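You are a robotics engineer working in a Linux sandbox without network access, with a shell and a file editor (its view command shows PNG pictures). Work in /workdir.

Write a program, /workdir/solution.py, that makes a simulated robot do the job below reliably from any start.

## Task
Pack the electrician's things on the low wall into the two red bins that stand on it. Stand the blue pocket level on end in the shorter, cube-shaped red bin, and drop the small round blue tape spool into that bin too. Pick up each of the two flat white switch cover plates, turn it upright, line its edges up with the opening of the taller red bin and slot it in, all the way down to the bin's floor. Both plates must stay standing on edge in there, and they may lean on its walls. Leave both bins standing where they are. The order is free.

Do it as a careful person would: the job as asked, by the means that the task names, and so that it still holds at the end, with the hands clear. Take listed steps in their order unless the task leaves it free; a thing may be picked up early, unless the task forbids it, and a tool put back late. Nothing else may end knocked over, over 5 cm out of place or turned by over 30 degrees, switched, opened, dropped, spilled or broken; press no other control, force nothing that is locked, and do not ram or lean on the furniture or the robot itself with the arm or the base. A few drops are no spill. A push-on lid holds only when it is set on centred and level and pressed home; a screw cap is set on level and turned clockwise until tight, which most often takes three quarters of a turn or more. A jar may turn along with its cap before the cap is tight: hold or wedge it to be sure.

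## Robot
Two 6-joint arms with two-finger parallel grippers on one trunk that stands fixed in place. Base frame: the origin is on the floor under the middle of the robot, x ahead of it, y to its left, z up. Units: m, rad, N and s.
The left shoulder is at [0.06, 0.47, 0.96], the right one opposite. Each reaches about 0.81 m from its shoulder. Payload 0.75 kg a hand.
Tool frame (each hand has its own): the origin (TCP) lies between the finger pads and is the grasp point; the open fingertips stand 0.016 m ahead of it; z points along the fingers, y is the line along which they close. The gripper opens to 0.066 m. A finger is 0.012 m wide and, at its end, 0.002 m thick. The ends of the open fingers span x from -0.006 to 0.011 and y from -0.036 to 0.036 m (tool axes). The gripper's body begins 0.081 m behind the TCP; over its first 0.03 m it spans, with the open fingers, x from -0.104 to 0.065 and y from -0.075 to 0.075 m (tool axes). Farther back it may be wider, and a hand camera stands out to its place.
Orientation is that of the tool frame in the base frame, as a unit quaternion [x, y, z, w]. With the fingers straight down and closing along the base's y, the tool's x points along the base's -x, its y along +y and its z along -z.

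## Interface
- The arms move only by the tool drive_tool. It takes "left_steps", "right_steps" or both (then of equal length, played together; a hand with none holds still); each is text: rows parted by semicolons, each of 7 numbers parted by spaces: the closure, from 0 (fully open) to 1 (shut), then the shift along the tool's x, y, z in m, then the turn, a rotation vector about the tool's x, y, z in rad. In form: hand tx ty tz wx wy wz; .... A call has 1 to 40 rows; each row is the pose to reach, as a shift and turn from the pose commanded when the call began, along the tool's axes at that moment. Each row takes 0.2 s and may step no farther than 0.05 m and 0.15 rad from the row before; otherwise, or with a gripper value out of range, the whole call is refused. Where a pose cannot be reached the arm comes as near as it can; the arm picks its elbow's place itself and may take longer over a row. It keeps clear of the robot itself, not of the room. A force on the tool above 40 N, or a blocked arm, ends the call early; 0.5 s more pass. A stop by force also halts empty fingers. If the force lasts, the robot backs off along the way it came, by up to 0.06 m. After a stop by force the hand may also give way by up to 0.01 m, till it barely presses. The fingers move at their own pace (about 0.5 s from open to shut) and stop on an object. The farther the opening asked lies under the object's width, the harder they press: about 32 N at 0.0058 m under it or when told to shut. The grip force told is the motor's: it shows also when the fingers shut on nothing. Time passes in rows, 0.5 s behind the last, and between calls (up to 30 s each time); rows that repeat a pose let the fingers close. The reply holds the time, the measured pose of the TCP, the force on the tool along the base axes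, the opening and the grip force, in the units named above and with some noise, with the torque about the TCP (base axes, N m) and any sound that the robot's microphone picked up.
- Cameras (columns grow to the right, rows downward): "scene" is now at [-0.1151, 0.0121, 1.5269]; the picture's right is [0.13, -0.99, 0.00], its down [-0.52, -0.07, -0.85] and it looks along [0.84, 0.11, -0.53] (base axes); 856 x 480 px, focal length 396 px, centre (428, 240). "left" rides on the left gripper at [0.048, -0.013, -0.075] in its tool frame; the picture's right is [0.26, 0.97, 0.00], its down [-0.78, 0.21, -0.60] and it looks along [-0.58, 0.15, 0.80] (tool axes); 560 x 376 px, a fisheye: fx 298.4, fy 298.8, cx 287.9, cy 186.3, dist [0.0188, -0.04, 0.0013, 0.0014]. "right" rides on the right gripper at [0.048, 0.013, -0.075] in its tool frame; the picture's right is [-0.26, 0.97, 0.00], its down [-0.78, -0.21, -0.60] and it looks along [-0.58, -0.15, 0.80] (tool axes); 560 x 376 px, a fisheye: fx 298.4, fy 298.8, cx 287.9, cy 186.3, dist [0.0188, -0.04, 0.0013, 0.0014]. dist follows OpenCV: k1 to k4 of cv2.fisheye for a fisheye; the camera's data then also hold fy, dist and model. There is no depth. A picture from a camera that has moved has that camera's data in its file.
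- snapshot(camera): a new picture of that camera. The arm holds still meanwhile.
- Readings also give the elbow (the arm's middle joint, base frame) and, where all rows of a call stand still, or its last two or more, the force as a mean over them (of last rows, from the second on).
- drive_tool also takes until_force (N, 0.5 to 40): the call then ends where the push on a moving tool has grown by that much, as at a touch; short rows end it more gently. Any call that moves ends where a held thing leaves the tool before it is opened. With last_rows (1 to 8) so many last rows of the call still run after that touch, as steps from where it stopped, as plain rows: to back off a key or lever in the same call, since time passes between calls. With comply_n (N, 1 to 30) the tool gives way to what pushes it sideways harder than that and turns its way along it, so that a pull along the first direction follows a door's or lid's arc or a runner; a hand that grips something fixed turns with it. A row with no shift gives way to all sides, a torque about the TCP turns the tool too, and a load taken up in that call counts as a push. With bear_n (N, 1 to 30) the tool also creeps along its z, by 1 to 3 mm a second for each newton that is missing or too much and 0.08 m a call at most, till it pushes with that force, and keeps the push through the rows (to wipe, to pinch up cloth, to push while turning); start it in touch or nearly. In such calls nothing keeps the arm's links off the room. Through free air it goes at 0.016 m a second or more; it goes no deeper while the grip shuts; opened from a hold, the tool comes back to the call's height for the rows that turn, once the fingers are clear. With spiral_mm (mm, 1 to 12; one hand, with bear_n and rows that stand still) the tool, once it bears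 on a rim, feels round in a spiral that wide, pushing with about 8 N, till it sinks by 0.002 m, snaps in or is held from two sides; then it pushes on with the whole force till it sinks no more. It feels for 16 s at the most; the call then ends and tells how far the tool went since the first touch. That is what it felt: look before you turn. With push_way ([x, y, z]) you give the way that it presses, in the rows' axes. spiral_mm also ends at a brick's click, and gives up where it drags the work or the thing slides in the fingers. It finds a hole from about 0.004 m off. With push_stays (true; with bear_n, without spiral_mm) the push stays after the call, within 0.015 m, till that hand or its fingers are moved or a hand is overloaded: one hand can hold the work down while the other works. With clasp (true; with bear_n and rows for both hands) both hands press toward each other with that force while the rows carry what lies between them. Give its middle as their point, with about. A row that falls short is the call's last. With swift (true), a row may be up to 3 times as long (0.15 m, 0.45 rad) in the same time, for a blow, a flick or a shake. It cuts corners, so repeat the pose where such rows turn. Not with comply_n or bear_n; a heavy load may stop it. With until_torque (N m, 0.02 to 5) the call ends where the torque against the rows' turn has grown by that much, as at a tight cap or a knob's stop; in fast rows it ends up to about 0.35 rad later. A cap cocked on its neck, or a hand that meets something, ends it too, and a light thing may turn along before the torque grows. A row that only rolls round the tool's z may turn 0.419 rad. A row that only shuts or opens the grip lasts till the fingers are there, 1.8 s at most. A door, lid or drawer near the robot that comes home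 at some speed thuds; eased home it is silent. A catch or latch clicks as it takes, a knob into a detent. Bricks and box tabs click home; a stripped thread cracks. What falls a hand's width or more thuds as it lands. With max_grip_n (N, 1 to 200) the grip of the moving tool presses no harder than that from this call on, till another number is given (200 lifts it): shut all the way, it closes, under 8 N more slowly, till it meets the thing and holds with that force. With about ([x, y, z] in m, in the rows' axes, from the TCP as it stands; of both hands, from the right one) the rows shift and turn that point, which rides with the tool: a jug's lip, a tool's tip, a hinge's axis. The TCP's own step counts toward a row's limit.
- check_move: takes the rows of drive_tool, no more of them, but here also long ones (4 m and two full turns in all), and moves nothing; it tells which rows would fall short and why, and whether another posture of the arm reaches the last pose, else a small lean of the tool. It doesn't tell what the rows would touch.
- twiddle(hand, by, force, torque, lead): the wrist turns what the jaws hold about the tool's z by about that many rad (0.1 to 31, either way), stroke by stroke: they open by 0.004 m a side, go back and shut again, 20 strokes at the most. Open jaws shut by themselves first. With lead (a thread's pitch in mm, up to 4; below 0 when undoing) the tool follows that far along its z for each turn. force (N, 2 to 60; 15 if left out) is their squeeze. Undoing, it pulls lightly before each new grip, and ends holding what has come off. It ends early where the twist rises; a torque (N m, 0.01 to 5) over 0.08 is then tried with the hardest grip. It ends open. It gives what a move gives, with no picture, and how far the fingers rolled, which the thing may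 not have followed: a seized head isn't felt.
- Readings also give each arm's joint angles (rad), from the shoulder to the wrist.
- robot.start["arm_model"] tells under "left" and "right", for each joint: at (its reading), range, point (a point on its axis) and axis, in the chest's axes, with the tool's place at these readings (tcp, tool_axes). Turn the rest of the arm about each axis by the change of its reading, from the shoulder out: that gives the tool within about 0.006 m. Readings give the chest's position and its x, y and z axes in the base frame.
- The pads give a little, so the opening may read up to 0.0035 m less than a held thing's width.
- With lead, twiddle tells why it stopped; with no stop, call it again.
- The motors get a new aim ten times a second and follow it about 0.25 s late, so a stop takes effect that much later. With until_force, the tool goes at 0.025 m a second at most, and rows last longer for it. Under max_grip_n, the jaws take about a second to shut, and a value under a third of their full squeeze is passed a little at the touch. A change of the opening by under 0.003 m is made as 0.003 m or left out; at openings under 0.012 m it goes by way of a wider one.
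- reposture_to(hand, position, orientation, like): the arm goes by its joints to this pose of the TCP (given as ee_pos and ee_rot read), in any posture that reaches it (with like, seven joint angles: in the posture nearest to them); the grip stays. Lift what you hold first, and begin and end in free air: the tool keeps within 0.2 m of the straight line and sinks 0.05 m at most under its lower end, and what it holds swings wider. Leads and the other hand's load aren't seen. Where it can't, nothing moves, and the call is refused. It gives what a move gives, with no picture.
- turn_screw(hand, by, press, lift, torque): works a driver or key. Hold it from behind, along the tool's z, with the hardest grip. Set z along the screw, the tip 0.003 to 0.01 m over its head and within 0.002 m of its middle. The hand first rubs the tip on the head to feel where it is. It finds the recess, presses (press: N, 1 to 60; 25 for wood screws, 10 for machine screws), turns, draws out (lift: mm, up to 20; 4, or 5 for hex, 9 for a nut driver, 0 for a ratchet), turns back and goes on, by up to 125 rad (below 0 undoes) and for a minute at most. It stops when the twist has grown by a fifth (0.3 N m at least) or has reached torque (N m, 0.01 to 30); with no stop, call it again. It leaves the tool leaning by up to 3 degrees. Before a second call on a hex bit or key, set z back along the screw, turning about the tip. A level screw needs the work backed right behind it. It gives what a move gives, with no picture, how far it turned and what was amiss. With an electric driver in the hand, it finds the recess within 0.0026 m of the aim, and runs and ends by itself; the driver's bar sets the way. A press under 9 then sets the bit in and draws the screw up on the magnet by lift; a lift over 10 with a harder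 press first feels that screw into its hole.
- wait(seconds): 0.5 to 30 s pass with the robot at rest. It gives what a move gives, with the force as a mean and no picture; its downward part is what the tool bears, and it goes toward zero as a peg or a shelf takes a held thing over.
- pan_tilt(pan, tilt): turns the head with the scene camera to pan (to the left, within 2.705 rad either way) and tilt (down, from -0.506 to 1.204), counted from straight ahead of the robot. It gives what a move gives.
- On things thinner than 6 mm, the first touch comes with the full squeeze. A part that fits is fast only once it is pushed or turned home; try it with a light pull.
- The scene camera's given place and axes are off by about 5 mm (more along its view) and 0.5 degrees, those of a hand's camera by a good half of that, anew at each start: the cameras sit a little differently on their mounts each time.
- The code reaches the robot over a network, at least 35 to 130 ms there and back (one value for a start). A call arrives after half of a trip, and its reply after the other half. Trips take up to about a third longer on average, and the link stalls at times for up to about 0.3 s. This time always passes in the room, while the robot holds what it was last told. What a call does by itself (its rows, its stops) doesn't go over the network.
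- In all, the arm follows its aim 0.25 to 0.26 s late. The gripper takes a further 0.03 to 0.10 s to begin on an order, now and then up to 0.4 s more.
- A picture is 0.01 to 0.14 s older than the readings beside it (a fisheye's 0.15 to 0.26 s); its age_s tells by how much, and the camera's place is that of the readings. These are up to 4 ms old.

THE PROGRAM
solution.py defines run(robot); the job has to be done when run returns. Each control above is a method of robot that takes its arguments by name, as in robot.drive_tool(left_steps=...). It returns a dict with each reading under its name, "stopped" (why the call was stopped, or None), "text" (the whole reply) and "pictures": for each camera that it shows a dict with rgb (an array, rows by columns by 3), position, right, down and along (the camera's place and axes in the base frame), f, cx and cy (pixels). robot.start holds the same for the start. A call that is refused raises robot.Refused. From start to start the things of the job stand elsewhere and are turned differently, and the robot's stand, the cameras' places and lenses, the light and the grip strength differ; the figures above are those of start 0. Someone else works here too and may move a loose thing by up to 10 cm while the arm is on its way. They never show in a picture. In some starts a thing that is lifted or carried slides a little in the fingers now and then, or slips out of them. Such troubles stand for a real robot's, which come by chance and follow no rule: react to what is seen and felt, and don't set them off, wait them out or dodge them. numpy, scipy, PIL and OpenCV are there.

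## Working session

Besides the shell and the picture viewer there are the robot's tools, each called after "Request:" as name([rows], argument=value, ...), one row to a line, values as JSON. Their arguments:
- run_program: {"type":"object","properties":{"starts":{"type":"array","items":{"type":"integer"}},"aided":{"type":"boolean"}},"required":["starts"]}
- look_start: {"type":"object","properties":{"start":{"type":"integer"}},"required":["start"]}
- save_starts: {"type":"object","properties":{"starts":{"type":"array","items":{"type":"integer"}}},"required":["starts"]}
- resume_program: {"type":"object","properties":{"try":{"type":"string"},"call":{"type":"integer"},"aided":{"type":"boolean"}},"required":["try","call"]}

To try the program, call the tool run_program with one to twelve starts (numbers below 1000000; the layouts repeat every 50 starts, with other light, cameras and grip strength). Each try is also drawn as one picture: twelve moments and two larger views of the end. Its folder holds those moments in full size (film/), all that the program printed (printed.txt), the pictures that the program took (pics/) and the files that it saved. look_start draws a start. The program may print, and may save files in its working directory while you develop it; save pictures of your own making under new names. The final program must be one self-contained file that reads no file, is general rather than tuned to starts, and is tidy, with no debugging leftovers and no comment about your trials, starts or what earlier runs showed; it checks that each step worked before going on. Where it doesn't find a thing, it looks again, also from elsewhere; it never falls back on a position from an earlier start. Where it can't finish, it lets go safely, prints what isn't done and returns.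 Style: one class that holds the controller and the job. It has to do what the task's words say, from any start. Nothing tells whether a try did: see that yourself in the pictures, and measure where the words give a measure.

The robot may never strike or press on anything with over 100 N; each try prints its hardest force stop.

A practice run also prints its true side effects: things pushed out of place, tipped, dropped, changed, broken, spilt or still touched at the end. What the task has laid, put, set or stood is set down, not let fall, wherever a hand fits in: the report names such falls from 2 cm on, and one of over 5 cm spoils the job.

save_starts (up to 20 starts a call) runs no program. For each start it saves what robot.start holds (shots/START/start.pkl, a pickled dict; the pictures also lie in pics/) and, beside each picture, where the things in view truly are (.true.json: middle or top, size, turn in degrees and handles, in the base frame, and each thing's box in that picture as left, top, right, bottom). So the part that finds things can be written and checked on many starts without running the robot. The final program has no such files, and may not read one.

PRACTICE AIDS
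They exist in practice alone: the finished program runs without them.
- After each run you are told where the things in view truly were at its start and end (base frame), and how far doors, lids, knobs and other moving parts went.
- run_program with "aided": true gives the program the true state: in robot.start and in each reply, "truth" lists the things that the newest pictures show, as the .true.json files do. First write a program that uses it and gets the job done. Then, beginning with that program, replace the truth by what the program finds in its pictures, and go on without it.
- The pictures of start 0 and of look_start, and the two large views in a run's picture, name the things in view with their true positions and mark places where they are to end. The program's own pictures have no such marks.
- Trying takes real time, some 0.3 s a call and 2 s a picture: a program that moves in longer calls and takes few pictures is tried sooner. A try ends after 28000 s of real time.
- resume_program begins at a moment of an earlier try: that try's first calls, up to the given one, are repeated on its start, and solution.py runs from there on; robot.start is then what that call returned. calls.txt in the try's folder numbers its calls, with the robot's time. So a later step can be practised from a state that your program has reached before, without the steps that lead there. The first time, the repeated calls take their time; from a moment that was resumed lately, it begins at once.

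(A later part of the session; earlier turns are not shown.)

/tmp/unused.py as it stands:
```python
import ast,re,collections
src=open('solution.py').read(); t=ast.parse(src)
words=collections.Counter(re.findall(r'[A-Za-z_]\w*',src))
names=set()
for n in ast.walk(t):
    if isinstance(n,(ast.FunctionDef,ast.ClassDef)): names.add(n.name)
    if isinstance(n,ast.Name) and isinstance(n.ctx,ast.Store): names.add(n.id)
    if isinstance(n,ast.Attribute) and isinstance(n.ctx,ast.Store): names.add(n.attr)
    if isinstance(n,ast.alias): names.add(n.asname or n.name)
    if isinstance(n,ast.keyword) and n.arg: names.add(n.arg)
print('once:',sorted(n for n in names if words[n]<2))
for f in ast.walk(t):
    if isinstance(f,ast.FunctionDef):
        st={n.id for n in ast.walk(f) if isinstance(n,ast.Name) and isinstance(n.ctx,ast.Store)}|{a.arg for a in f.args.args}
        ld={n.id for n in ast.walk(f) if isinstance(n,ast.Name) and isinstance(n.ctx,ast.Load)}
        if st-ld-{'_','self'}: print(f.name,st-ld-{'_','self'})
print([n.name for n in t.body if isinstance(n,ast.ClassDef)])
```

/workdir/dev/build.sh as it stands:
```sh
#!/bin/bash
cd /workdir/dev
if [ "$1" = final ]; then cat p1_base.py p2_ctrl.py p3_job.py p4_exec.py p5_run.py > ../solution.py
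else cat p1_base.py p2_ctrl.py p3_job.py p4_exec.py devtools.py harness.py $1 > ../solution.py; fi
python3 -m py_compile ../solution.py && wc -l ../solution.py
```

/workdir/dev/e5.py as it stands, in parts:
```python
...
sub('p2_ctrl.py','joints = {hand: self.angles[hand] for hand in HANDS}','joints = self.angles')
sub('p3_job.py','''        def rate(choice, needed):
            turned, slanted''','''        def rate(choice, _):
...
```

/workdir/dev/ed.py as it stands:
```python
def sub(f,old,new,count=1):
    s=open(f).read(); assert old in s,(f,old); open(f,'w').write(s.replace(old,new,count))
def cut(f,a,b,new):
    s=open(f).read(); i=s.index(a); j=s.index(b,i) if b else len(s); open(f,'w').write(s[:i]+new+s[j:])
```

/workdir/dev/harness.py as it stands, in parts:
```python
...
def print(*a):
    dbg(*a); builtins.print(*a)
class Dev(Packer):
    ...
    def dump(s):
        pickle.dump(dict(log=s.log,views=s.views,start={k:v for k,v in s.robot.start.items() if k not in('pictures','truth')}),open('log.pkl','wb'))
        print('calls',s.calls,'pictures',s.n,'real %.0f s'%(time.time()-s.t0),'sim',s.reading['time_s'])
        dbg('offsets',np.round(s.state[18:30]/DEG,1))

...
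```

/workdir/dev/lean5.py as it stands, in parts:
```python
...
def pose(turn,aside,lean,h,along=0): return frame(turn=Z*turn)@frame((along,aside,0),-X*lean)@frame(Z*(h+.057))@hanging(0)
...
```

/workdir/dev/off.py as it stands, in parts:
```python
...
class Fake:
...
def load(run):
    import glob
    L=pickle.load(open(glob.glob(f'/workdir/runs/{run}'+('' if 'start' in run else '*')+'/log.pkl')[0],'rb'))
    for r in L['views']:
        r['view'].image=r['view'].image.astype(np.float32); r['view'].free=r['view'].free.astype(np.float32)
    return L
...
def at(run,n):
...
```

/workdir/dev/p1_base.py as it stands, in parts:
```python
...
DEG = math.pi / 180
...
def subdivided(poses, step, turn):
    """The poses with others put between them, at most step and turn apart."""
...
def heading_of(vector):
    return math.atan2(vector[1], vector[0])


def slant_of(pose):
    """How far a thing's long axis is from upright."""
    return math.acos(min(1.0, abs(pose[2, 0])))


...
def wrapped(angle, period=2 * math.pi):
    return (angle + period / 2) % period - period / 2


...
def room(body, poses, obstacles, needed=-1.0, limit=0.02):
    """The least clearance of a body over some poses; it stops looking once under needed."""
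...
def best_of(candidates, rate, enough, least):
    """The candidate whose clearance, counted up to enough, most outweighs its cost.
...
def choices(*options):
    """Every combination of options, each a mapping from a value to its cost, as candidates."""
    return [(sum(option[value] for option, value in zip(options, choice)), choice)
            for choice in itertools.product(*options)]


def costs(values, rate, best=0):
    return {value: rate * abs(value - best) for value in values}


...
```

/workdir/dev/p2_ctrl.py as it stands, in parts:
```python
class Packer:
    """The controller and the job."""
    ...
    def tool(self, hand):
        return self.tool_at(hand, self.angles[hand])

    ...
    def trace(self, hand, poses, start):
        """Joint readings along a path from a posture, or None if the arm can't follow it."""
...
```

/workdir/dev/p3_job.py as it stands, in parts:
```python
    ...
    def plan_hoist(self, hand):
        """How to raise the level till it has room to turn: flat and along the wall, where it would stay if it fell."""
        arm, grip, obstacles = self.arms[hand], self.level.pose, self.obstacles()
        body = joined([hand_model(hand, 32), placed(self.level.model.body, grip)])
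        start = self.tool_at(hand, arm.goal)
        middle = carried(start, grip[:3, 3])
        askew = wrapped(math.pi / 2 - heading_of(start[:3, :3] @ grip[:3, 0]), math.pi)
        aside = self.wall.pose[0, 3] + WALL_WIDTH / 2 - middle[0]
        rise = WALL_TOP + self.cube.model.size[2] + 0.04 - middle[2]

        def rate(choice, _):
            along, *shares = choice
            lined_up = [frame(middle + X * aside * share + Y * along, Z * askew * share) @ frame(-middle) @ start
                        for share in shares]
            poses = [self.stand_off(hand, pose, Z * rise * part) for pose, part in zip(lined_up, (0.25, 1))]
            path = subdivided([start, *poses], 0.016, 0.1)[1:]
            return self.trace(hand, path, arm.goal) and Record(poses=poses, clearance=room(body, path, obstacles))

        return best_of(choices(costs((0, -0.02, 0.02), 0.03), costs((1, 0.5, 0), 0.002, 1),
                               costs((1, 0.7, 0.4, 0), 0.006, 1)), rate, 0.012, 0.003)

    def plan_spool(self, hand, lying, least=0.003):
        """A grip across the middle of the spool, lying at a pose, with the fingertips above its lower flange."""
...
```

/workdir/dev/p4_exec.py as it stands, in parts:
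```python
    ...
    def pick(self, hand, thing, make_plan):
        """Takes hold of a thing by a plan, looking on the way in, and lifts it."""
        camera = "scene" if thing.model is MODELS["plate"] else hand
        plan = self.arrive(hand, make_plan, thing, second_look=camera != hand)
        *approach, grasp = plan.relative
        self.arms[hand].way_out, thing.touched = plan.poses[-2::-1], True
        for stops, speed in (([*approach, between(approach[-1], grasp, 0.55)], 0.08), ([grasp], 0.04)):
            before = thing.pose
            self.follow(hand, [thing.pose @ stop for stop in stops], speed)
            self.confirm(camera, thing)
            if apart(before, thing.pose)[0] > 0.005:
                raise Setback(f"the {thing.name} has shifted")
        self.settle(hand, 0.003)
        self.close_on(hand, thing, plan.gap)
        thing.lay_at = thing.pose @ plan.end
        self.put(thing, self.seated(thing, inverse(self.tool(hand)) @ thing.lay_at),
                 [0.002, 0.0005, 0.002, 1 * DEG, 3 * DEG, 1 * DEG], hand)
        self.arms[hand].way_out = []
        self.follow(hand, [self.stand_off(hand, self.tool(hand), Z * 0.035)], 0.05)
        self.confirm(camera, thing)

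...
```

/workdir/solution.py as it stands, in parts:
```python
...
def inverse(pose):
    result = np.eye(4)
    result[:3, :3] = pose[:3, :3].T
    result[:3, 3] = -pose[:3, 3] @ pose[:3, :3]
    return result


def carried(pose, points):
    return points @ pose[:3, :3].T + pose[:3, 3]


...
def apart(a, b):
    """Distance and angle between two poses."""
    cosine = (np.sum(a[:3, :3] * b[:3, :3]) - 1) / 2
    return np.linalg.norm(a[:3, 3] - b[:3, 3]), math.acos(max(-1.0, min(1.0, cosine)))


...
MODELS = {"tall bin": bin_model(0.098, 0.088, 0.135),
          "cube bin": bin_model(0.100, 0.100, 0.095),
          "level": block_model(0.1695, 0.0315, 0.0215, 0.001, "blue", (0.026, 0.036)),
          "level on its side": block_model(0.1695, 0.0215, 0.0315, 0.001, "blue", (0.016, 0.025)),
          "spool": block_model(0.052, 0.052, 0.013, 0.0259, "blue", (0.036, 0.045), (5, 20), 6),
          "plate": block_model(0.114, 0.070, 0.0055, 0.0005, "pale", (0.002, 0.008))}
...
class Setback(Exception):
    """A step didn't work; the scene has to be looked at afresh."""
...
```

```bash
cd /workdir/dev; python3 t55.py 066_start539 6,7,8,11,13,14 ; cat > /tmp/q.py <<'E'
exec(open('off.py').read())
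L=load('066_start539')
P=Packer(Fake(L['start'])); print('crook',P.arms['left'].crook)
for e in L['log']:
    if 48<=e['n']<=72:
        r=e['reply']; print(e['n'],e['control'][:6],np.array(r['left_ee_pos']),np.array(r['left_joint angles']),'goal',e['goal']['left'],'F',r['left_contact_force'],(r['stopped'] or '')[:18])
E
python3 /tmp/q.py
```

```text
14 left est in hand [-24.07   0.    27.78] true centre in hand [-19.32  -8.78  24.2 ] {'level': (np.float64(0.96), np.float64(0.92), 67)}
crook 0.1958531372948974
48 drive_ [0.54 0.16 0.9 ] [ 0.76  0.78  0.    1.   -0.59  1.3   1.55] goal [ 0.76  0.79  1.   -0.59  1.3   1.55] F [3.8, -4.4, 6.2] 
49 wait [0.54 0.16 0.9 ] [ 0.76  0.78  0.    1.   -0.59  1.3   1.55] goal [ 0.76  0.79  1.   -0.59  1.3   1.55] F [3.1, -3.4, 5.2] 
51 drive_ [0.54 0.16 0.9 ] [ 0.76  0.79  0.    1.   -0.59  1.3   1.56] goal [ 0.76  0.79  1.   -0.59  1.3   1.55] F [-13.2, 13.5, 1.2] 
52 drive_ [0.54 0.16 0.93] [ 0.76  0.76  0.    0.94 -0.58  1.38  1.51] goal [ 0.76  0.76  0.93 -0.58  1.38  1.51] F [-1.2, 3.0, -10.4] 
53 wait [0.54 0.16 0.93] [ 0.76  0.76  0.    0.94 -0.58  1.38  1.51] goal [ 0.76  0.76  0.93 -0.58  1.38  1.51] F [-0.2, 1.8, -10.1] 
55 drive_ [0.56 0.17 0.98] [ 0.72  0.89  0.    0.52 -0.53  1.66  2.17] goal [ 0.74  0.8   0.56 -0.58  1.65  2.01] F [-4.3, 2.6, 2.7] stopped in row 12 
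56 repost [0.56 0.17 1.  ] [ 0.73  0.84  0.    0.55 -0.56  1.65  2.08] goal [ 0.73  0.84  0.54 -0.57  1.66  2.08] F [16.9, -15.7, 6.8] stopped (left hand
57 wait [0.56 0.17 1.  ] [ 0.73  0.84  0.    0.56 -0.56  1.65  2.08] goal [ 0.73  0.84  0.55 -0.56  1.65  2.08] F [15.6, -15.4, 6.4] 
58 drive_ [0.56 0.17 1.  ] [ 0.73  0.81  0.    0.61 -0.56  1.61  2.11] goal [ 0.74  0.69  0.78 -0.59  1.47  2.19] F [-27.1, 23.1, -10.0] stopped in row 3 (
59 repost [0.56 0.17 1.  ] [ 0.73  0.78  0.    0.67 -0.56  1.56  2.14] goal [ 0.73  0.76  0.68 -0.57  1.55  2.14] F [-25.9, 24.4, -11.2] stopped (left hand
60 wait [0.56 0.17 1.  ] [ 0.73  0.78  0.    0.67 -0.56  1.56  2.14] goal [ 0.73  0.78  0.67 -0.57  1.56  2.14] F [-8.0, 6.5, -1.4] 
61 drive_ [0.56 0.17 1.  ] [ 0.73  0.75  0.    0.73 -0.58  1.51  2.17] goal [ 0.74  0.69  0.78 -0.59  1.47  2.19] F [-22.6, 19.7, -9.3] stopped in row 4 (
62 repost [0.56 0.17 1.02] [ 0.73  0.7   0.    0.78 -0.58  1.46  2.19] goal [ 0.74  0.69  0.78 -0.59  1.47  2.19] F [27.2, -24.2, 7.0] 
63 pan_ti [0.56 0.17 1.02] [ 0.73  0.69  0.    0.79 -0.58  1.46  2.19] goal [ 0.74  0.69  0.78 -0.59  1.47  2.19] F [25.8, -23.4, 5.8] 
64 wait [0.56 0.17 1.02] [ 0.73  0.69  0.    0.79 -0.58  1.46  2.19] goal [ 0.74  0.69  0.78 -0.59  1.47  2.19] F [24.5, -22.3, 4.9] 
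66 repost [0.56 0.21 1.09] [ 0.52  0.37  0.    1.04 -0.11  1.2   1.93] goal [ 0.52  0.37  1.04 -0.11  1.2   1.93] F [24.4, -15.0, 9.9] 
67 repost [0.56 0.25 1.12] [0.3  0.18 0.   1.33 0.36 0.94 1.67] goal [0.31 0.18 1.33 0.37 0.94 1.67] F [22.1, -7.8, 7.1] 
68 repost [0.56 0.29 1.13] [0.17 0.04 0.   1.62 0.84 0.67 1.4 ] goal [0.17 0.04 1.63 0.85 0.67 1.41] F [20.0, -2.4, 4.8] 
69 repost [0.55 0.32 1.14] [ 0.15 -0.05  0.    1.85  1.31  0.41  1.15] goal [ 0.15 -0.06  1.85  1.32  0.41  1.15] F [18.7, -1.8, 2.1] 
70 repost [0.55 0.34 1.14] [ 0.2  -0.11  0.    1.94  1.79  0.14  0.9 ] goal [ 0.2  -0.11  1.95  1.8   0.14  0.89] F [17.9, -2.0, -0.6] 
71 repost [0.56 0.37 1.13] [ 0.23 -0.11  0.    1.92  2.28 -0.13  0.62] goal [ 0.23 -0.11  1.91  2.28 -0.12  0.63] F [2.6, 3.4, -7.3] 
72 repost [0.57 0.41 1.1 ] [ 0.18 -0.04  0.    1.8   2.75 -0.39  0.37] goal [ 0.18 -0.04  1.79  2.76 -0.39  0.37] F [-15.5, 2.8, -8.1] 
```

View /tmp/a.png

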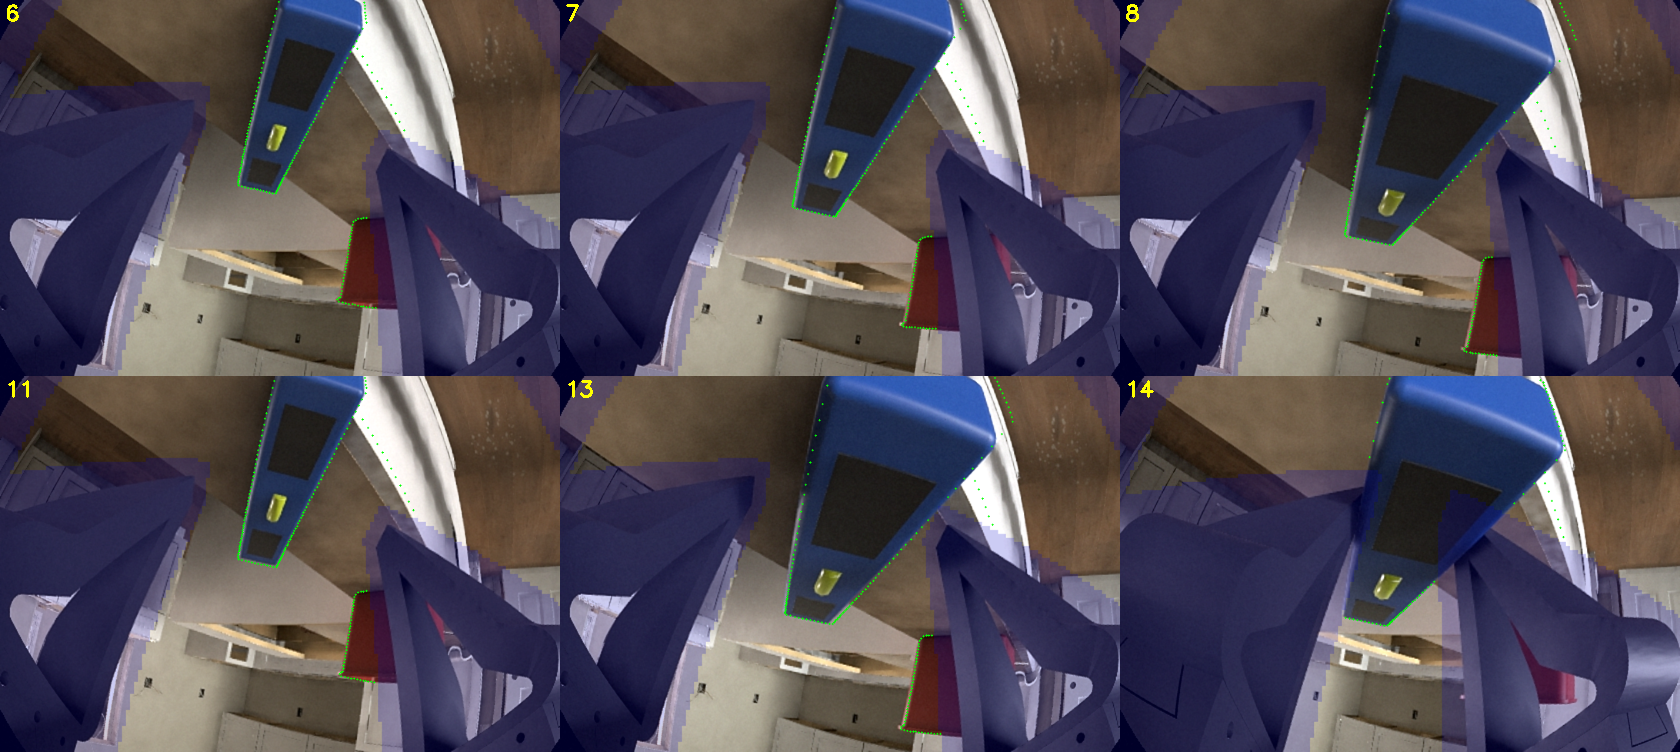

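```bash
cd /workdir/dev; cat > t97.py <<'E'
exec(open('off.py').read())
import glob,os
cases={}
for d in sorted(glob.glob('/workdir/runs/0[3-6]*_start*'),reverse=True):
    name=os.path.basename(d)
    lay=int(name.split('start')[1])%50
    if not os.path.exists(d+'/log.pkl') or lay in cases or int(name[:3])<33: continue
    L=load(name)
    r=next((r for r in L['views'] if r['things']['level'][1]=='left' and r['view'].camera=='left'),None)
    if not r: continue
    first=[q for q in L['views'] if q['n']>3][0]
    def slim(q):
        v=Record(**{k:x for k,x in vars(q['view']).items() if k not in('image','free')}); return {**q,'view':v}
    cases[lay]=(name,dict(start=L['start'],views=[slim(first),slim(r)]),r['n'])
pickle.dump(cases,open('/tmp/hoist.pkl','wb')); print(len(cases))
E
python3 t97.py
cat > t98.py <<'E'
exec(open('off.py').read())
cases=pickle.load(open('/tmp/hoist.pkl','rb'))
for lay,(name,L,n) in sorted(cases.items()):
    P,v=at(L,n); arm=P.arms['left']
    h=P.plan_hoist('left')
    if not h: print(lay,'none'); continue
    tr=np.array(P.trace('left',subdivided([P.tool('left'),*h.poses],0.016,0.1)[1:],arm.goal)); b=tr[:,2]-arm.crook
    end=h.poses[-1]@P.level.pose
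    print(lay,'bend %.2f min %.2f end %.2f'%(b[0],b.min(),b[-1]),'cl %.0f'%(h.clearance*1e3),'head %.0f slant %.0f'%(wrapped(heading_of(end[:3,0])-math.pi/2,math.pi)/DEG,90-slant_of(end)/DEG),'x %.0f'%((end[0,3]-P.wall.pose[0,3])*1e3),'<<' if b.min()<.45 else '')
E
python3 t98.py
```

```text
42
0 bend 0.57 min 0.49 end 0.49 cl 20 head -2 slant 9 x 63 
1 bend 0.60 min 0.30 end 0.30 cl 20 head -10 slant 7 x 58 <<
2 bend 0.66 min 0.24 end 0.24 cl 15 head -1 slant 9 x 62 <<
3 bend 0.61 min 0.32 end 0.32 cl 20 head -2 slant 10 x 62 <<
4 bend 0.78 min 0.64 end 0.65 cl 20 head -0 slant 3 x 59 
5 bend 0.56 min 0.56 end 0.56 cl 20 head -1 slant 7 x 61 
6 bend 0.54 min 0.54 end 0.54 cl 20 head -0 slant 5 x 60 
7 bend 0.58 min 0.28 end 0.30 cl 20 head -12 slant 10 x 60 <<
8 bend 0.61 min 0.52 end 0.52 cl 20 head -1 slant 8 x 63 
9 bend 0.78 min 0.60 end 0.60 cl 20 head -0 slant 1 x 59 
10 bend 0.81 min 0.64 end 0.64 cl 20 head -0 slant 1 x 59 
11 bend 0.60 min 0.39 end 0.39 cl 20 head -2 slant 10 x 62 <<
12 bend 1.21 min 0.78 end 0.78 cl 17 head 0 slant 1 x 58 
13 bend 0.58 min 0.56 end 0.57 cl 20 head -1 slant 7 x 61 
14 bend 0.74 min 0.74 end 0.76 cl 20 head -0 slant 0 x 58 
15 bend 0.62 min 0.62 end 0.65 cl 20 head -0 slant 4 x 60 
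16 bend 0.75 min 0.40 end 0.42 cl 20 head -13 slant 6 x 60 <<
17 bend 0.62 min 0.57 end 0.57 cl 15 head -24 slant 2 x 63 
18 bend 0.57 min 0.57 end 0.58 cl 13 head -1 slant 6 x 60 
19 bend 0.58 min 0.56 end 0.56 cl 20 head -2 slant 12 x 63 
20 bend 0.61 min 0.61 end 0.64 cl 19 head -1 slant 8 x 62 
21 bend 0.82 min 0.62 end 0.62 cl 20 head -0 slant 1 x 59 
22 bend 0.63 min 0.45 end 0.45 cl 19 head -20 slant 4 x 53 
23 bend 0.70 min 0.63 end 0.63 cl 20 head -0 slant 7 x 59 
24 bend 0.72 min 0.66 end 0.66 cl 20 head -0 slant 1 x 59 
25 bend 0.58 min 0.56 end 0.56 cl 18 head -1 slant 6 x 60 
26 bend 0.91 min 0.63 end 0.63 cl 12 head 0 slant 0 x 58 
27 bend 0.57 min 0.57 end 0.58 cl 20 head -1 slant 8 x 62 
28 bend 1.34 min 0.61 end 0.61 cl 18 head -0 slant 3 x 61 
29 bend 1.02 min 0.48 end 0.48 cl 20 head -1 slant 8 x 63 
30 bend 0.89 min 0.64 end 0.64 cl 14 head -0 slant 1 x 59 
31 bend 0.92 min 0.61 end 0.61 cl 20 head -0 slant 1 x 59 
32 bend 0.84 min 0.49 end 0.49 cl 20 head -0 slant 1 x 59 
33 bend 0.77 min 0.67 end 0.67 cl 20 head -0 slant 3 x 60 
34 bend 0.90 min 0.38 end 0.38 cl 20 head -1 slant 9 x 62 <<
35 bend 0.61 min 0.61 end 0.62 cl 20 head -1 slant 8 x 61 
36 bend 0.95 min 0.58 end 0.58 cl 20 head -0 slant 1 x 59 
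37 bend 0.71 min 0.68 end 0.68 cl 15 head -0 slant 3 x 59 
38 bend 1.03 min 0.19 end 0.19 cl 20 head -1 slant 9 x 63 <<
39 bend 0.71 min 0.30 end 0.37 cl 20 head -15 slant 6 x 63 <<
40 bend 0.60 min 0.49 end 0.49 cl 20 head -2 slant 9 x 63 
48 bend 1.05 min 0.68 end 0.68 cl 17 head -0 slant 0 x 58 
```

```bash
cd /workdir/dev; python3 - <<'E'
exec(open('ed.py').read())
sub('p3_job.py','''            path = subdivided([start, *poses], 0.016, 0.1)[1:]
            return self.trace(hand, path, arm.goal) and Record(poses=poses, clearance=room(body, path, obstacles))

        return best_of(choices(costs((0, -0.02, 0.02), 0.03), costs((1, 0.5, 0), 0.002, 1),
''','''            path = subdivided([start, *poses], 0.016, 0.1)[1:]
            trace = self.trace(hand, path, arm.goal)
            return trace and Record(poses=poses, clearance=room(body, path, obstacles),
                                    cost=0.03 * max(0, 0.5 + arm.crook - min(q[2] for q in trace)))

        return best_of(choices(costs((0, -0.02, 0.02, 0.04), 0.03), costs((1, 0.5, 0), 0.002, 1),
''')
E
python3 t98.py | grep -E "^(0|1|2|3|7|11|16|22|29|32|34|38|39|40) |<<"
```

```text
0 bend 0.57 min 0.49 end 0.49 cl 20 head -2 slant 9 x 63 
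1 bend 0.62 min 0.50 end 0.50 cl 20 head -10 slant 7 x 58 
2 bend 0.66 min 0.48 end 0.48 cl 15 head -6 slant 7 x 56 
3 bend 0.61 min 0.50 end 0.50 cl 20 head -2 slant 9 x 62 
7 bend 0.61 min 0.51 end 0.52 cl 20 head -12 slant 10 x 60 
11 bend 0.60 min 0.54 end 0.55 cl 20 head -2 slant 9 x 62 
16 bend 0.73 min 0.50 end 0.60 cl 20 head -25 slant 2 x 56 
22 bend 0.59 min 0.55 end 0.61 cl 14 head -20 slant 4 x 53 
29 bend 1.02 min 0.48 end 0.48 cl 20 head -1 slant 8 x 63 
32 bend 0.84 min 0.49 end 0.49 cl 20 head -0 slant 1 x 59 
34 bend 0.89 min 0.53 end 0.53 cl 14 head -1 slant 8 x 62 
38 bend 1.03 min 0.53 end 0.53 cl 20 head -16 slant 3 x 61 
39 bend 0.72 min 0.49 end 0.54 cl 20 head -15 slant 5 x 63 
40 bend 0.60 min 0.49 end 0.49 cl 20 head -2 slant 9 x 63 
```

```bash
cd /workdir/dev; python3 - <<'E'
exec(open('ed.py').read())
sub('p4_exec.py','''            if apart(before, thing.pose)[0] > 0.005:
                raise Setback(f"the {thing.name} has shifted")
''','''            if np.linalg.norm(carried(inverse(before), thing.pose[:3, 3]) / leeway) > 1:
                raise Setback(f"the {thing.name} has shifted")
''')
sub('p4_exec.py','''        camera = "scene" if thing.model is MODELS["plate"] else hand
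''','''        camera = "scene" if thing.model is MODELS["plate"] else hand
        leeway = [0.01 if thing is self.level else 0.005, 0.005, 0.005]
''')
sub('p3_job.py','''        """How to raise the level till it has room to turn: flat and along the wall, where it would stay if it fell."""
''','''        """How to raise the level till it has room to turn, without stretching the arm.

        It is kept flat and along the wall, where it would stay if it fell.
        """
''')
E
./build.sh final; cd ..; awk 'length>120' solution.py; python3 /tmp/unused.py; diff dev/bak/final_v4.py solution.py
```

```text
2082 ../solution.py
once: ['__init__', 'max_grip_n', 'orientation', 'repeat', 'returnPoints']
['Setback', 'Packer']
1168c1168,1171
<         """How to raise the level till it has room to turn: flat and along the wall, where it would stay if it fell."""
---
>         """How to raise the level till it has room to turn, without stretching the arm.
> 
>         It is kept flat and along the wall, where it would stay if it fell.
>         """
1183c1186,1188
<             return self.trace(hand, path, arm.goal) and Record(poses=poses, clearance=room(body, path, obstacles))
---
>             trace = self.trace(hand, path, arm.goal)
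>             return trace and Record(poses=poses, clearance=room(body, path, obstacles),
>                                     cost=0.03 * max(0, 0.5 + arm.crook - min(q[2] for q in trace)))
1185c1190
<         return best_of(choices(costs((0, -0.02, 0.02), 0.03), costs((1, 0.5, 0), 0.002, 1),
---
>         return best_of(choices(costs((0, -0.02, 0.02, 0.04), 0.03), costs((1, 0.5, 0), 0.002, 1),
1663a1669
>         leeway = [0.01 if thing is self.level else 0.005, 0.005, 0.005]
1671c1677
<             if apart(before, thing.pose)[0] > 0.005:
---
>             if np.linalg.norm(carried(inverse(before), thing.pose[:3, 3]) / leeway) > 1:
```

Request:
run_program(starts=[551,552,553,557,561,566,572,584,588,589])

```text
start 551: the program ran to its end; ended at 518 s after 443 calls; force stops 0; side effects: torpedo was dropped, not set down; picture: runs/067_start551/film.png
truly, at the start (base frame, m): pocket level middle [0.556, 0.208, 0.883], turned -121.0 degrees; thread tape spool middle [0.59, -0.067, 0.878], turned 108.0 degrees; switch cover plate middle [0.557, -0.317, 0.875], turned -178.0 degrees; switch cover plate middle [0.56, -0.447, 0.875], turned -90.0 degrees; tall parts bin middle [0.573, -0.187, 0.939], turned 114.0 degrees
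truly, at the end (base frame, m): pocket level middle [0.16, 0.122, 0.057], turned -80.0 degrees; parts bin top [0.554, 0.406, 0.876], turned 11.0 degrees; thread tape spool middle [0.55, 0.407, 0.882], turned 108.0 degrees; switch cover plate middle [0.574, -0.188, 0.933], turned 113.0 degrees; switch cover plate middle [0.567, -0.174, 0.933], turned -67.0 degrees; bottle cap middle [0.575, -0.691, 1.162], turned -90.0 degrees; steel water bottle middle [0.575, -0.691, 0.997], turned -90.0 degrees; shed door key middle [0.531, 0.619, 0.873], turned to -0.0 degrees (shut -22.0, open 22.0); sealed wire nut pack middle [0.564, -0.576, 0.906], turned -100.0 degrees; parts bin middle [0.554, 0.406, 0.919], turned 11.0 degrees; key bunch middle [0.57, 0.557, 0.879], turned -90.0 degrees; side door key middle [0.57, 0.639, 0.873], turned to 0.0 degrees (shut -22.0, open 22.0)
truly, parts that move: shed door key turns from -22 (shut) to 22 (open) degrees: -0 at the start, -0 to -0 on the way, -0 at the end; side door key turns from -22 (shut) to 22 (open) degrees: 0 at the start, 0 to 0 on the way, 0 at the end; front door key turns from -22 (shut) to 22 (open) degrees: 0 at the start, 0 to 0 on the way, 0 at the end
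Setback: the left arm was stopped: stopped in row 6 (left hand): the held thing left the tool; the commanded pose is now the measured one
Setback: the left arm was stopped: stopped (left hand): the held thing left the tool; the commanded pose is now the measured one
Setback: the level isn't found
Setback: the level isn't found
Setback: the level isn't found
Setback: the level isn't found
Setback: the level isn't found
Setback: the level isn't found
Setback: the level isn't found
Setback: the level isn't found
Not done: the level isn't packed.

start 552: the program ran to its end; ended at 457 s after 369 calls; force stops 0; side effects: none; picture: runs/067_start552/film.png
truly, at the start (base frame, m): pocket level middle [0.589, 0.236, 0.883], turned -106.0 degrees; thread tape spool middle [0.569, 0.048, 0.878], turned 176.0 degrees; switch cover plate middle [0.55, -0.33, 0.875], turned -90.0 degrees; switch cover plate middle [0.56, -0.447, 0.875], turned -90.0 degrees; tall parts bin middle [0.561, -0.18, 0.939], turned -26.0 degrees
truly, at the end (base frame, m): pocket level middle [0.596, 0.398, 0.961], turned 140.0 degrees; parts bin top [0.57, 0.42, 0.876], turned -90.0 degrees; thread tape spool middle [0.56, 0.428, 0.882], turned -179.0 degrees; switch cover plate middle [0.563, -0.182, 0.933], turned 56.0 degrees; tall parts bin top [0.563, -0.181, 0.876], turned -26.0 degrees; switch cover plate middle [0.577, -0.16, 0.932], turned 63.0 degrees; bottle cap middle [0.575, -0.691, 1.162], turned -90.0 degrees; steel water bottle middle [0.575, -0.691, 0.997], turned -90.0 degrees; sealed wire nut pack middle [0.564, -0.576, 0.906], turned -100.0 degrees; shed door key middle [0.531, 0.619, 0.873], turned to -0.0 degrees (shut -22.0, open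 22.0); parts bin middle [0.57, 0.42, 0.919], turned -90.0 degrees; key bunch middle [0.57, 0.557, 0.879], turned -90.0 degrees; side door key middle [0.57, 0.639, 0.873], turned to 0.0 degrees (shut -22.0, open 22.0)
truly, parts that move: shed door key turns from -22 (shut) to 22 (open) degrees: -0 at the start, -0 to -0 on the way, -0 at the end; side door key turns from -22 (shut) to 22 (open) degrees: 0 at the start, 0 to 0 on the way, 0 at the end; front door key turns from -22 (shut) to 22 (open) degrees: 0 at the start, 0 to 0 on the way, 0 at the end
Setback: the level isn't where it was

start 553: the program ran to its end; ended at 368 s after 297 calls; force stops 0; side effects: none; picture: runs/067_start553/film.png
truly, at the start (base frame, m): pocket level middle [0.576, 0.231, 0.883], turned 65.0 degrees; thread tape spool middle [0.541, 0.019, 0.878], turned 45.0 degrees; switch cover plate middle [0.591, -0.273, 0.875], turned -80.0 degrees; switch cover plate middle [0.56, -0.416, 0.875], turned -144.0 degrees; tall parts bin middle [0.556, -0.091, 0.939], turned 22.0 degrees
truly, at the end (base frame, m): pocket level middle [0.597, 0.393, 0.961], turned 164.0 degrees; parts bin top [0.568, 0.413, 0.876], turned 9.0 degrees; thread tape spool middle [0.553, 0.423, 0.882], turned 56.0 degrees; switch cover plate middle [0.561, -0.092, 0.933], turned -95.0 degrees; tall parts bin top [0.558, -0.09, 0.876], turned 21.0 degrees; switch cover plate middle [0.551, -0.08, 0.933], turned -67.0 degrees; bottle cap middle [0.575, -0.69, 1.162], turned -90.0 degrees; steel water bottle middle [0.575, -0.69, 0.997], turned -90.0 degrees; sealed wire nut pack middle [0.564, -0.576, 0.906], turned -100.0 degrees; shed door key middle [0.531, 0.619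, 0.873], turned to -0.0 degrees (shut -22.0, open 22.0); key bunch middle [0.57, 0.557, 0.879], turned -90.0 degrees; parts bin middle [0.568, 0.413, 0.919], turned 9.0 degrees; side door key middle [0.57, 0.639, 0.873], turned to 0.0 degrees (shut -22.0, open 22.0)
truly, parts that move: shed door key turns from -22 (shut) to 22 (open) degrees: -0 at the start, -0 to -0 on the way, -0 at the end; side door key turns from -22 (shut) to 22 (open) degrees: 0 at the start, 0 to 0 on the way, 0 at the end; front door key turns from -22 (shut) to 22 (open) degrees: 0 at the start, 0 to 0 on the way, 0 at the end

start 557: the program ran to its end; ended at 385 s after 318 calls; force stops 0; side effects: none; picture: runs/067_start557/film.png
truly, at the start (base frame, m): pocket level middle [0.557, 0.135, 0.883], turned 55.0 degrees; thread tape spool middle [0.547, -0.023, 0.878], turned 6.0 degrees; switch cover plate middle [0.55, -0.33, 0.875], turned -90.0 degrees; switch cover plate middle [0.56, -0.447, 0.875], turned -90.0 degrees; tall parts bin middle [0.552, -0.171, 0.939], turned -82.0 degrees; shed door key middle [0.531, 0.619, 0.873], turned to -0.0 degrees (shut -22.0, open 22.0); side door key middle [0.57, 0.639, 0.873], turned to 0.0 degrees (shut -22.0, open 22.0); key bunch middle [0.57, 0.557, 0.879], turned -90.0 degrees; parts bin middle [0.569, 0.437, 0.919], turned 109.0 degrees; front door key middle [0.609, 0.619, 0.873], turned to 0.0 degrees (shut -22.0, open 22.0)
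truly, at the end (base frame, m): pocket level middle [0.601, 0.423, 0.961], turned 168.0 degrees; parts bin top [0.569, 0.437, 0.876], turned 109.0 degrees; thread tape spool middle [0.553, 0.444, 0.882], turned 32.0 degrees; switch cover plate middle [0.55, -0.173, 0.933], turned -168.0 degrees; tall parts bin top [0.552, -0.171, 0.876], turned -82.0 degrees; switch cover plate middle [0.564, -0.173, 0.933], turned -171.0 degrees; bottle cap middle [0.575, -0.69, 1.162], turned -90.0 degrees; steel water bottle middle [0.575, -0.69, 0.997], turned -90.0 degrees; sealed wire nut pack middle [0.564, -0.576, 0.906], turned -100.0 degrees; shed door key middle [0.531, 0.619, 0.873], turned to -0.0 degrees (shut -22.0, open 22.0); parts bin middle [0.569, 0.437, 0.919], turned 109.0 degrees; key bunch middle [0.57, 0.557, 0.879], turned -90.0 degrees; side door key middle [0.57, 0.639, 0.873], turned to 0.0 degrees (shut -22.0, open 22.0)
truly, parts that move: shed door key turns from -22 (shut) to 22 (open) degrees: -0 at the start, -0 to -0 on the way, -0 at the end; side door key turns from -22 (shut) to 22 (open) degrees: 0 at the start, 0 to 0 on the way, 0 at the end; front door key turns from -22 (shut) to 22 (open) degrees: 0 at the start, 0 to 0 on the way, 0 at the end

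start 561: the program ran to its end; ended at 430 s after 348 calls; force stops 0; side effects: none; picture: runs/067_start561/film.png
truly, at the start (base frame, m): pocket level middle [0.575, 0.204, 0.883], turned 60.0 degrees; thread tape spool middle [0.577, 0.033, 0.878], turned 3.0 degrees; switch cover plate middle [0.55, -0.33, 0.875], turned -90.0 degrees; switch cover plate middle [0.56, -0.447, 0.875], turned -90.0 degrees; tall parts bin middle [0.58, -0.07, 0.939], turned -102.0 degrees; parts bin middle [0.557, 0.433, 0.919], turned -16.0 degrees
truly, at the end (base frame, m): pocket level middle [0.586, 0.451, 0.961], turned -131.0 degrees; parts bin top [0.557, 0.433, 0.876], turned -16.0 degrees; thread tape spool middle [0.539, 0.424, 0.882], turned 73.0 degrees; switch cover plate middle [0.578, -0.07, 0.933], turned 91.0 degrees; tall parts bin top [0.58, -0.071, 0.876], turned -102.0 degrees; switch cover plate middle [0.567, -0.068, 0.933], turned 1.0 degrees; bottle cap middle [0.575, -0.69, 1.162], turned -90.0 degrees; steel water bottle middle [0.575, -0.69, 0.997], turned -90.0 degrees; sealed wire nut pack middle [0.564, -0.576, 0.906], turned -100.0 degrees; shed door key middle [0.531, 0.619, 0.873], turned to -0.0 degrees (shut -22.0, open 22.0); parts bin middle [0.557, 0.433, 0.919], turned -16.0 degrees; key bunch middle [0.57, 0.557, 0.879], turned -90.0 degrees; side door key middle [0.57, 0.639, 0.873], turned to 0.0 degrees (shut -22.0, open 22.0)
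truly, parts that move: shed door key turns from -22 (shut) to 22 (open) degrees: -0 at the start, -0 to -0 on the way, -0 at the end; side door key turns from -22 (shut) to 22 (open) degrees: 0 at the start, 0 to 0 on the way, 0 at the end; front door key turns from -22 (shut) to 22 (open) degrees: 0 at the start, 0 to 0 on the way, 0 at the end

start 566: the program ran to its end; ended at 437 s after 339 calls; force stops 0; side effects: none; picture: runs/067_start566/film.png
truly, at the start (base frame, m): pocket level middle [0.562, 0.23, 0.883], turned -130.0 degrees; thread tape spool middle [0.594, -0.019, 0.878], turned -150.0 degrees; switch cover plate middle [0.557, -0.326, 0.875], turned -179.0 degrees; switch cover plate middle [0.56, -0.447, 0.875], turned -90.0 degrees; tall parts bin middle [0.569, -0.126, 0.939], turned 19.0 degrees; shed door key middle [0.531, 0.619, 0.873], turned to -0.0 degrees (shut -22.0, open 22.0); side door key middle [0.57, 0.639, 0.873], turned to 0.0 degrees (shut -22.0, open 22.0); key bunch middle [0.57, 0.557, 0.879], turned -90.0 degrees
truly, at the end (base frame, m): pocket level middle [0.596, 0.371, 0.961], turned -41.0 degrees; parts bin top [0.567, 0.395, 0.876], turned -177.0 degrees; thread tape spool middle [0.554, 0.406, 0.882], turned -163.0 degrees; switch cover plate middle [0.567, -0.123, 0.933], turned -106.0 degrees; tall parts bin top [0.569, -0.126, 0.876], turned 19.0 degrees; switch cover plate middle [0.571, -0.137, 0.933], turned 107.0 degrees; bottle cap middle [0.575, -0.691, 1.162], turned -90.0 degrees; steel water bottle middle [0.575, -0.691, 0.997], turned -90.0 degrees; sealed wire nut pack middle [0.564, -0.576, 0.906], turned -100.0 degrees; shed door key middle [0.531, 0.619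, 0.873], turned to -0.0 degrees (shut -22.0, open 22.0); key bunch middle [0.57, 0.557, 0.879], turned -90.0 degrees; parts bin middle [0.567, 0.395, 0.919], turned -177.0 degrees; side door key middle [0.57, 0.639, 0.873], turned to 0.0 degrees (shut -22.0, open 22.0)
truly, parts that move: shed door key turns from -22 (shut) to 22 (open) degrees: -0 at the start, -0 to -0 on the way, -0 at the end; side door key turns from -22 (shut) to 22 (open) degrees: 0 at the start, 0 to 0 on the way, 0 at the end; front door key turns from -22 (shut) to 22 (open) degrees: 0 at the start, 0 to 0 on the way, 0 at the end

start 572: the program ran to its end; ended at 450 s after 360 calls; force stops 0; side effects: none; picture: runs/067_start572/film.png
truly, at the start (base frame, m): pocket level middle [0.555, 0.202, 0.883], turned 58.0 degrees; thread tape spool middle [0.574, 0.037, 0.878], turned -86.0 degrees; switch cover plate middle [0.555, -0.291, 0.875], turned -100.0 degrees; switch cover plate middle [0.56, -0.447, 0.875], turned -90.0 degrees; tall parts bin middle [0.566, -0.138, 0.939], turned 109.0 degrees
truly, at the end (base frame, m): pocket level middle [0.608, 0.365, 0.961], turned -147.0 degrees; parts bin top [0.573, 0.366, 0.876], turned 40.0 degrees; thread tape spool middle [0.561, 0.369, 0.882], turned -50.0 degrees; switch cover plate middle [0.567, -0.14, 0.933], turned -76.0 degrees; tall parts bin top [0.567, -0.138, 0.876], turned 108.0 degrees; switch cover plate middle [0.565, -0.129, 0.933], turned -71.0 degrees; bottle cap middle [0.575, -0.69, 1.162], turned -90.0 degrees; steel water bottle middle [0.575, -0.69, 0.997], turned -90.0 degrees; sealed wire nut pack middle [0.564, -0.576, 0.906], turned -100.0 degrees; shed door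 key middle [0.531, 0.619, 0.873], turned to -0.0 degrees (shut -22.0, open 22.0); key bunch middle [0.57, 0.557, 0.879], turned -90.0 degrees; side door key middle [0.57, 0.639, 0.873], turned to 0.0 degrees (shut -22.0, open 22.0); parts bin middle [0.573, 0.366, 0.919], turned 40.0 degrees
truly, parts that move: shed door key turns from -22 (shut) to 22 (open) degrees: -0 at the start, -0 to -0 on the way, -0 at the end; side door key turns from -22 (shut) to 22 (open) degrees: 0 at the start, 0 to 0 on the way, 0 at the end; front door key turns from -22 (shut) to 22 (open) degrees: 0 at the start, 0 to 0 on the way, 0 at the end

start 584: the program ran to its end; ended at 366 s after 302 calls; force stops 0; side effects: none; picture: runs/067_start584/film.png
truly, at the start (base frame, m): pocket level middle [0.564, 0.254, 0.883], turned 52.0 degrees; thread tape spool middle [0.542, 0.084, 0.878], turned 28.0 degrees; switch cover plate middle [0.565, -0.236, 0.875], turned 138.0 degrees; switch cover plate middle [0.56, -0.397, 0.875], turned -90.0 degrees; bottle cap middle [0.575, -0.64, 1.162], turned -90.0 degrees; steel water bottle middle [0.575, -0.64, 0.997], turned -90.0 degrees; sealed wire nut pack middle [0.564, -0.526, 0.906], turned -100.0 degrees; parts bin middle [0.558, 0.432, 0.919], turned 18.0 degrees
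truly, at the end (base frame, m): pocket level middle [0.59, 0.42, 0.961], turned -157.0 degrees; parts bin top [0.559, 0.433, 0.876], turned 18.0 degrees; thread tape spool middle [0.545, 0.439, 0.882], turned 48.0 degrees; switch cover plate middle [0.571, -0.096, 0.933], turned -29.0 degrees; tall parts bin top [0.573, -0.093, 0.876], turned -110.0 degrees; switch cover plate middle [0.586, -0.097, 0.933], turned 159.0 degrees; bottle cap middle [0.575, -0.64, 1.162], turned -90.0 degrees; steel water bottle middle [0.575, -0.64, 0.997], turned -90.0 degrees; sealed wire nut pack middle [0.566, -0.526, 0.906], turned -102.0 degrees; parts bin middle [0.559, 0.433, 0.919], turned 18.0 degrees; shed door key middle [0.531, 0.669, 0.873], turned to -0.0 degrees (shut -22.0, open 22.0); key bunch middle [0.57, 0.607, 0.879], turned -90.0 degrees; side door key middle [0.57, 0.689, 0.873], turned to 0.0 degrees (shut -22.0, open 22.0)
truly, parts that move: shed door key turns from -22 (shut) to 22 (open) degrees: -0 at the start, -0 to -0 on the way, -0 at the end; side door key turns from -22 (shut) to 22 (open) degrees: 0 at the start, 0 to 0 on the way, 0 at the end; front door key turns from -22 (shut) to 22 (open) degrees: 0 at the start, 0 to 0 on the way, 0 at the end

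start 588: the program ran to its end; ended at 357 s after 297 calls; force stops 0; side effects: none; picture: runs/067_start588/film.png
truly, at the start (base frame, m): pocket level middle [0.571, 0.252, 0.883], turned -142.0 degrees; thread tape spool middle [0.562, 0.11, 0.878], turned 146.0 degrees; switch cover plate middle [0.566, -0.291, 0.875], turned 13.0 degrees; switch cover plate middle [0.56, -0.447, 0.875], turned -90.0 degrees; tall parts bin middle [0.568, -0.137, 0.939], turned -104.0 degrees; shed door key middle [0.531, 0.619, 0.873], turned to -0.0 degrees (shut -22.0, open 22.0); side door key middle [0.57, 0.639, 0.873], turned to 0.0 degrees (shut -22.0, open 22.0); key bunch middle [0.57, 0.557, 0.879], turned -90.0 degrees
truly, at the end (base frame, m): pocket level middle [0.599, 0.415, 0.961], turned -35.0 degrees; parts bin top [0.569, 0.434, 0.876], turned -171.0 degrees; thread tape spool middle [0.558, 0.437, 0.882], turned 146.0 degrees; switch cover plate middle [0.569, -0.135, 0.933], turned 125.0 degrees; tall parts bin top [0.568, -0.137, 0.876], turned -104.0 degrees; switch cover plate middle [0.582, -0.139, 0.933], turned 161.0 degrees; bottle cap middle [0.575, -0.69, 1.162], turned -90.0 degrees; steel water bottle middle [0.575, -0.69, 0.997], turned -90.0 degrees; shed door key middle [0.531, 0.619, 0.873], turned to -0.0 degrees (shut -22.0, open 22.0); sealed wire nut pack middle [0.564, -0.576, 0.906], turned -100.0 degrees; parts bin middle [0.569, 0.434, 0.919], turned -171.0 degrees; key bunch middle [0.57, 0.557, 0.879], turned -90.0 degrees; side door key middle [0.57, 0.639, 0.873], turned to 0.0 degrees (shut -22.0, open 22.0)
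truly, parts that move: shed door key turns from -22 (shut) to 22 (open) degrees: -0 at the start, -0 to -0 on the way, -0 at the end; side door key turns from -22 (shut) to 22 (open) degrees: 0 at the start, 0 to 0 on the way, 0 at the end; front door key turns from -22 (shut) to 22 (open) degrees: 0 at the start, 0 to 0 on the way, 0 at the end

start 589: the program ran to its end; ended at 865 s after 755 calls; force stops 0; side effects: none; picture: runs/067_start589/film.png
truly, at the start (base frame, m): pocket level middle [0.569, 0.185, 0.883], turned 41.0 degrees; thread tape spool middle [0.549, 0.017, 0.878], turned -96.0 degrees; switch cover plate middle [0.55, -0.33, 0.875], turned -90.0 degrees; switch cover plate middle [0.56, -0.447, 0.875], turned -90.0 degrees; tall parts bin middle [0.582, -0.142, 0.939], turned 98.0 degrees; shed door key middle [0.531, 0.619, 0.873], turned to -0.0 degrees (shut -22.0, open 22.0); side door key middle [0.57, 0.639, 0.873], turned to 0.0 degrees (shut -22.0, open 22.0); key bunch middle [0.57, 0.557, 0.879], turned -90.0 degrees; front door key middle [0.609, 0.619, 0.873], turned to 0.0 degrees (shut -22.0, open 22.0)
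truly, at the end (base frame, m): pocket level middle [0.597, 0.396, 0.961], turned 140.0 degrees; parts bin top [0.57, 0.42, 0.876], turned -90.0 degrees; switch cover plate middle [0.564, -0.151, 0.93], turned 7.0 degrees; switch cover plate middle [0.574, -0.149, 0.929], turned -173.0 degrees; bottle cap middle [0.575, -0.691, 1.162], turned -90.0 degrees; steel water bottle middle [0.575, -0.691, 0.997], turned -90.0 degrees; shed door key middle [0.531, 0.619, 0.873], turned to -0.0 degrees (shut -22.0, open 22.0); sealed wire nut pack middle [0.564, -0.576, 0.906], turned -100.0 degrees; key bunch middle [0.57, 0.557, 0.879], turned -90.0 degrees; parts bin middle [0.57, 0.42, 0.919], turned -90.0 degrees; side door key middle [0.57, 0.639, 0.873], turned to 0.0 degrees (shut -22.0, open 22.0); front door key middle [0.609, 0.619, 0.873], turned to 0.0 degrees (shut -22.0, open 22.0)
truly, parts that move: shed door key turns from -22 (shut) to 22 (open) degrees: -0 at the start, -0 to -0 on the way, -0 at the end; side door key turns from -22 (shut) to 22 (open) degrees: 0 at the start, 0 to 0 on the way, 0 at the end; front door key turns from -22 (shut) to 22 (open) degrees: 0 at the start, 0 to 0 on the way, 0 at the end
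Setback: the first plate isn't where it was
Setback: the first plate isn't seen in the tall bin
Setback: the first plate isn't where it was
Setback: the first plate isn't where it was
Setback: the first plate isn't where it was
Setback: the first plate isn't where it was
Setback: the first plate isn't where it was
Setback: the first plate isn't where it was
Setback: the first plate isn't where it was
Setback: the first plate isn't where it was
Not done: the first plate isn't packed.
```

```bash
cd /workdir/dev; cp ../solution.py bak/final_v5.py; for f in p1_base p2_ctrl p3_job p4_exec; do cp $f.py bak/${f}_c14.py; done; cd ../runs/067_start551; sed -n 1,100p calls.txt | awk '{printf "%s:%s:%s ", $1,$2,substr($4,1,3)} END{print ""}'; ls pics/*.png | sed 's/.*\///; s/.png//' | sed -n 1,32p | tr '\n' ' '; ls film
```

```text
1:1.6:rep 2:3.1:rep 3:4.2:wai 4:4.2:sna 5:5.8:rep 6:7.3:rep 7:8.4:wai 8:8.4:sna 9:9.6:pan 10:10.7:wai 11:10.7:sna 12:14.1:dri 13:15.6:rep 14:16.7:wai 15:16.7:sna 16:19.0:rep 17:20.0:wai 18:20.1:sna 19:21.4:rep 20:23.3:rep 21:24.3:wai 22:24.4:sna 23:26.4:dri 24:27.4:wai 25:27.4:sna 26:29.4:dri 27:30.4:wai 28:30.4:sna 29:32.2:dri 30:34.2:dri 31:35.8:wai 32:37.3:dri 33:39.2:rep 34:40.5:rep 35:41.9:rep 36:42.9:pan 37:44.0:wai 38:44.0:sna 39:46.0:rep 40:47.4:rep 41:48.4:wai 42:48.5:sna 43:50.9:rep 44:51.7:rep 45:53.8:rep 46:54.8:wai 47:54.8:sna 48:56.8:dri 49:57.8:wai 50:57.8:sna 51:59.8:dri 52:60.8:wai 53:60.8:sna 54:62.4:dri 55:64.1:dri 56:65.1:wai 57:65.2:sna 58:68.7:dri 59:71.3:rep 60:72.8:wai 61:74.4:dri 62:75.9:rep 63:77.4:rep 64:78.4:pan 65:79.4:wai 66:79.7:sna 67:81.6:pan 68:82.6:wai 69:82.7:sna 70:84.8:pan 71:85.8:wai 72:85.8:sna 73:87.7:pan 74:88.8:wai 75:88.8:sna 76:90.6:pan 77:92.1:rep 78:93.2:wai 79:93.2:sna 80:94.9:rep 81:95.9:wai 82:96.0:sna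 83:98.0:rep 84:99.1:wai 85:99.1:sna 86:100.5:rep 87:102.1:rep 88:103.6:rep 89:105.1:rep 90:106.2:wai 91:106.2:sna 92:107.8:rep 93:108.9:wai 94:108.9:sna 95:111.1:rep 96:112.1:wai 97:112.2:sna 98:113.5:rep 99:115.2:rep 100:116.7:rep 
000_left 000_right 000_scene 004_left 009_right 012_scene 017_left 020_left 025_left 028_left 032_left 044_scene 048_left 054_left 058_left 061_left 066_left 078_scene 081_scene 084_scene 087_scene 091_left 095_left 098_left 106_right 109_right 113_right 121_scene 124_scene 127_scene 130_scene 134_left 00_0s.png
01_44s.png
02_83s.png
03_112s.png
04_152s.png
05_206s.png
06_285s.png
07_368s.png
08_399s.png
09_444s.png
10_462s.png
11_518s.png
```

```bash
cd /workdir/runs/067_start551/pics; python3 - <<'E'
import cv2,numpy as np
t=[]
for n in ('025_left','032_left','044_scene','048_left','054_left','061_left','066_left','078_scene','091_left'):
    im=cv2.imread(n+'.png')
    if 'scene' in n: im=cv2.resize(im[120:308,200:480],(560,376),interpolation=cv2.INTER_CUBIC)
    im=(255*(im/255.)**0.7).astype(np.uint8); cv2.putText(im,n,(5,20),0,.7,(0,255,255),2); t.append(im)
cv2.imwrite('/tmp/a.png',cv2.resize(np.vstack([np.hstack(t[i:i+3]) for i in (0,3,6)]),None,fx=.85,fy=.85,interpolation=cv2.INTER_AREA))
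E
```

```text
(no output)
```

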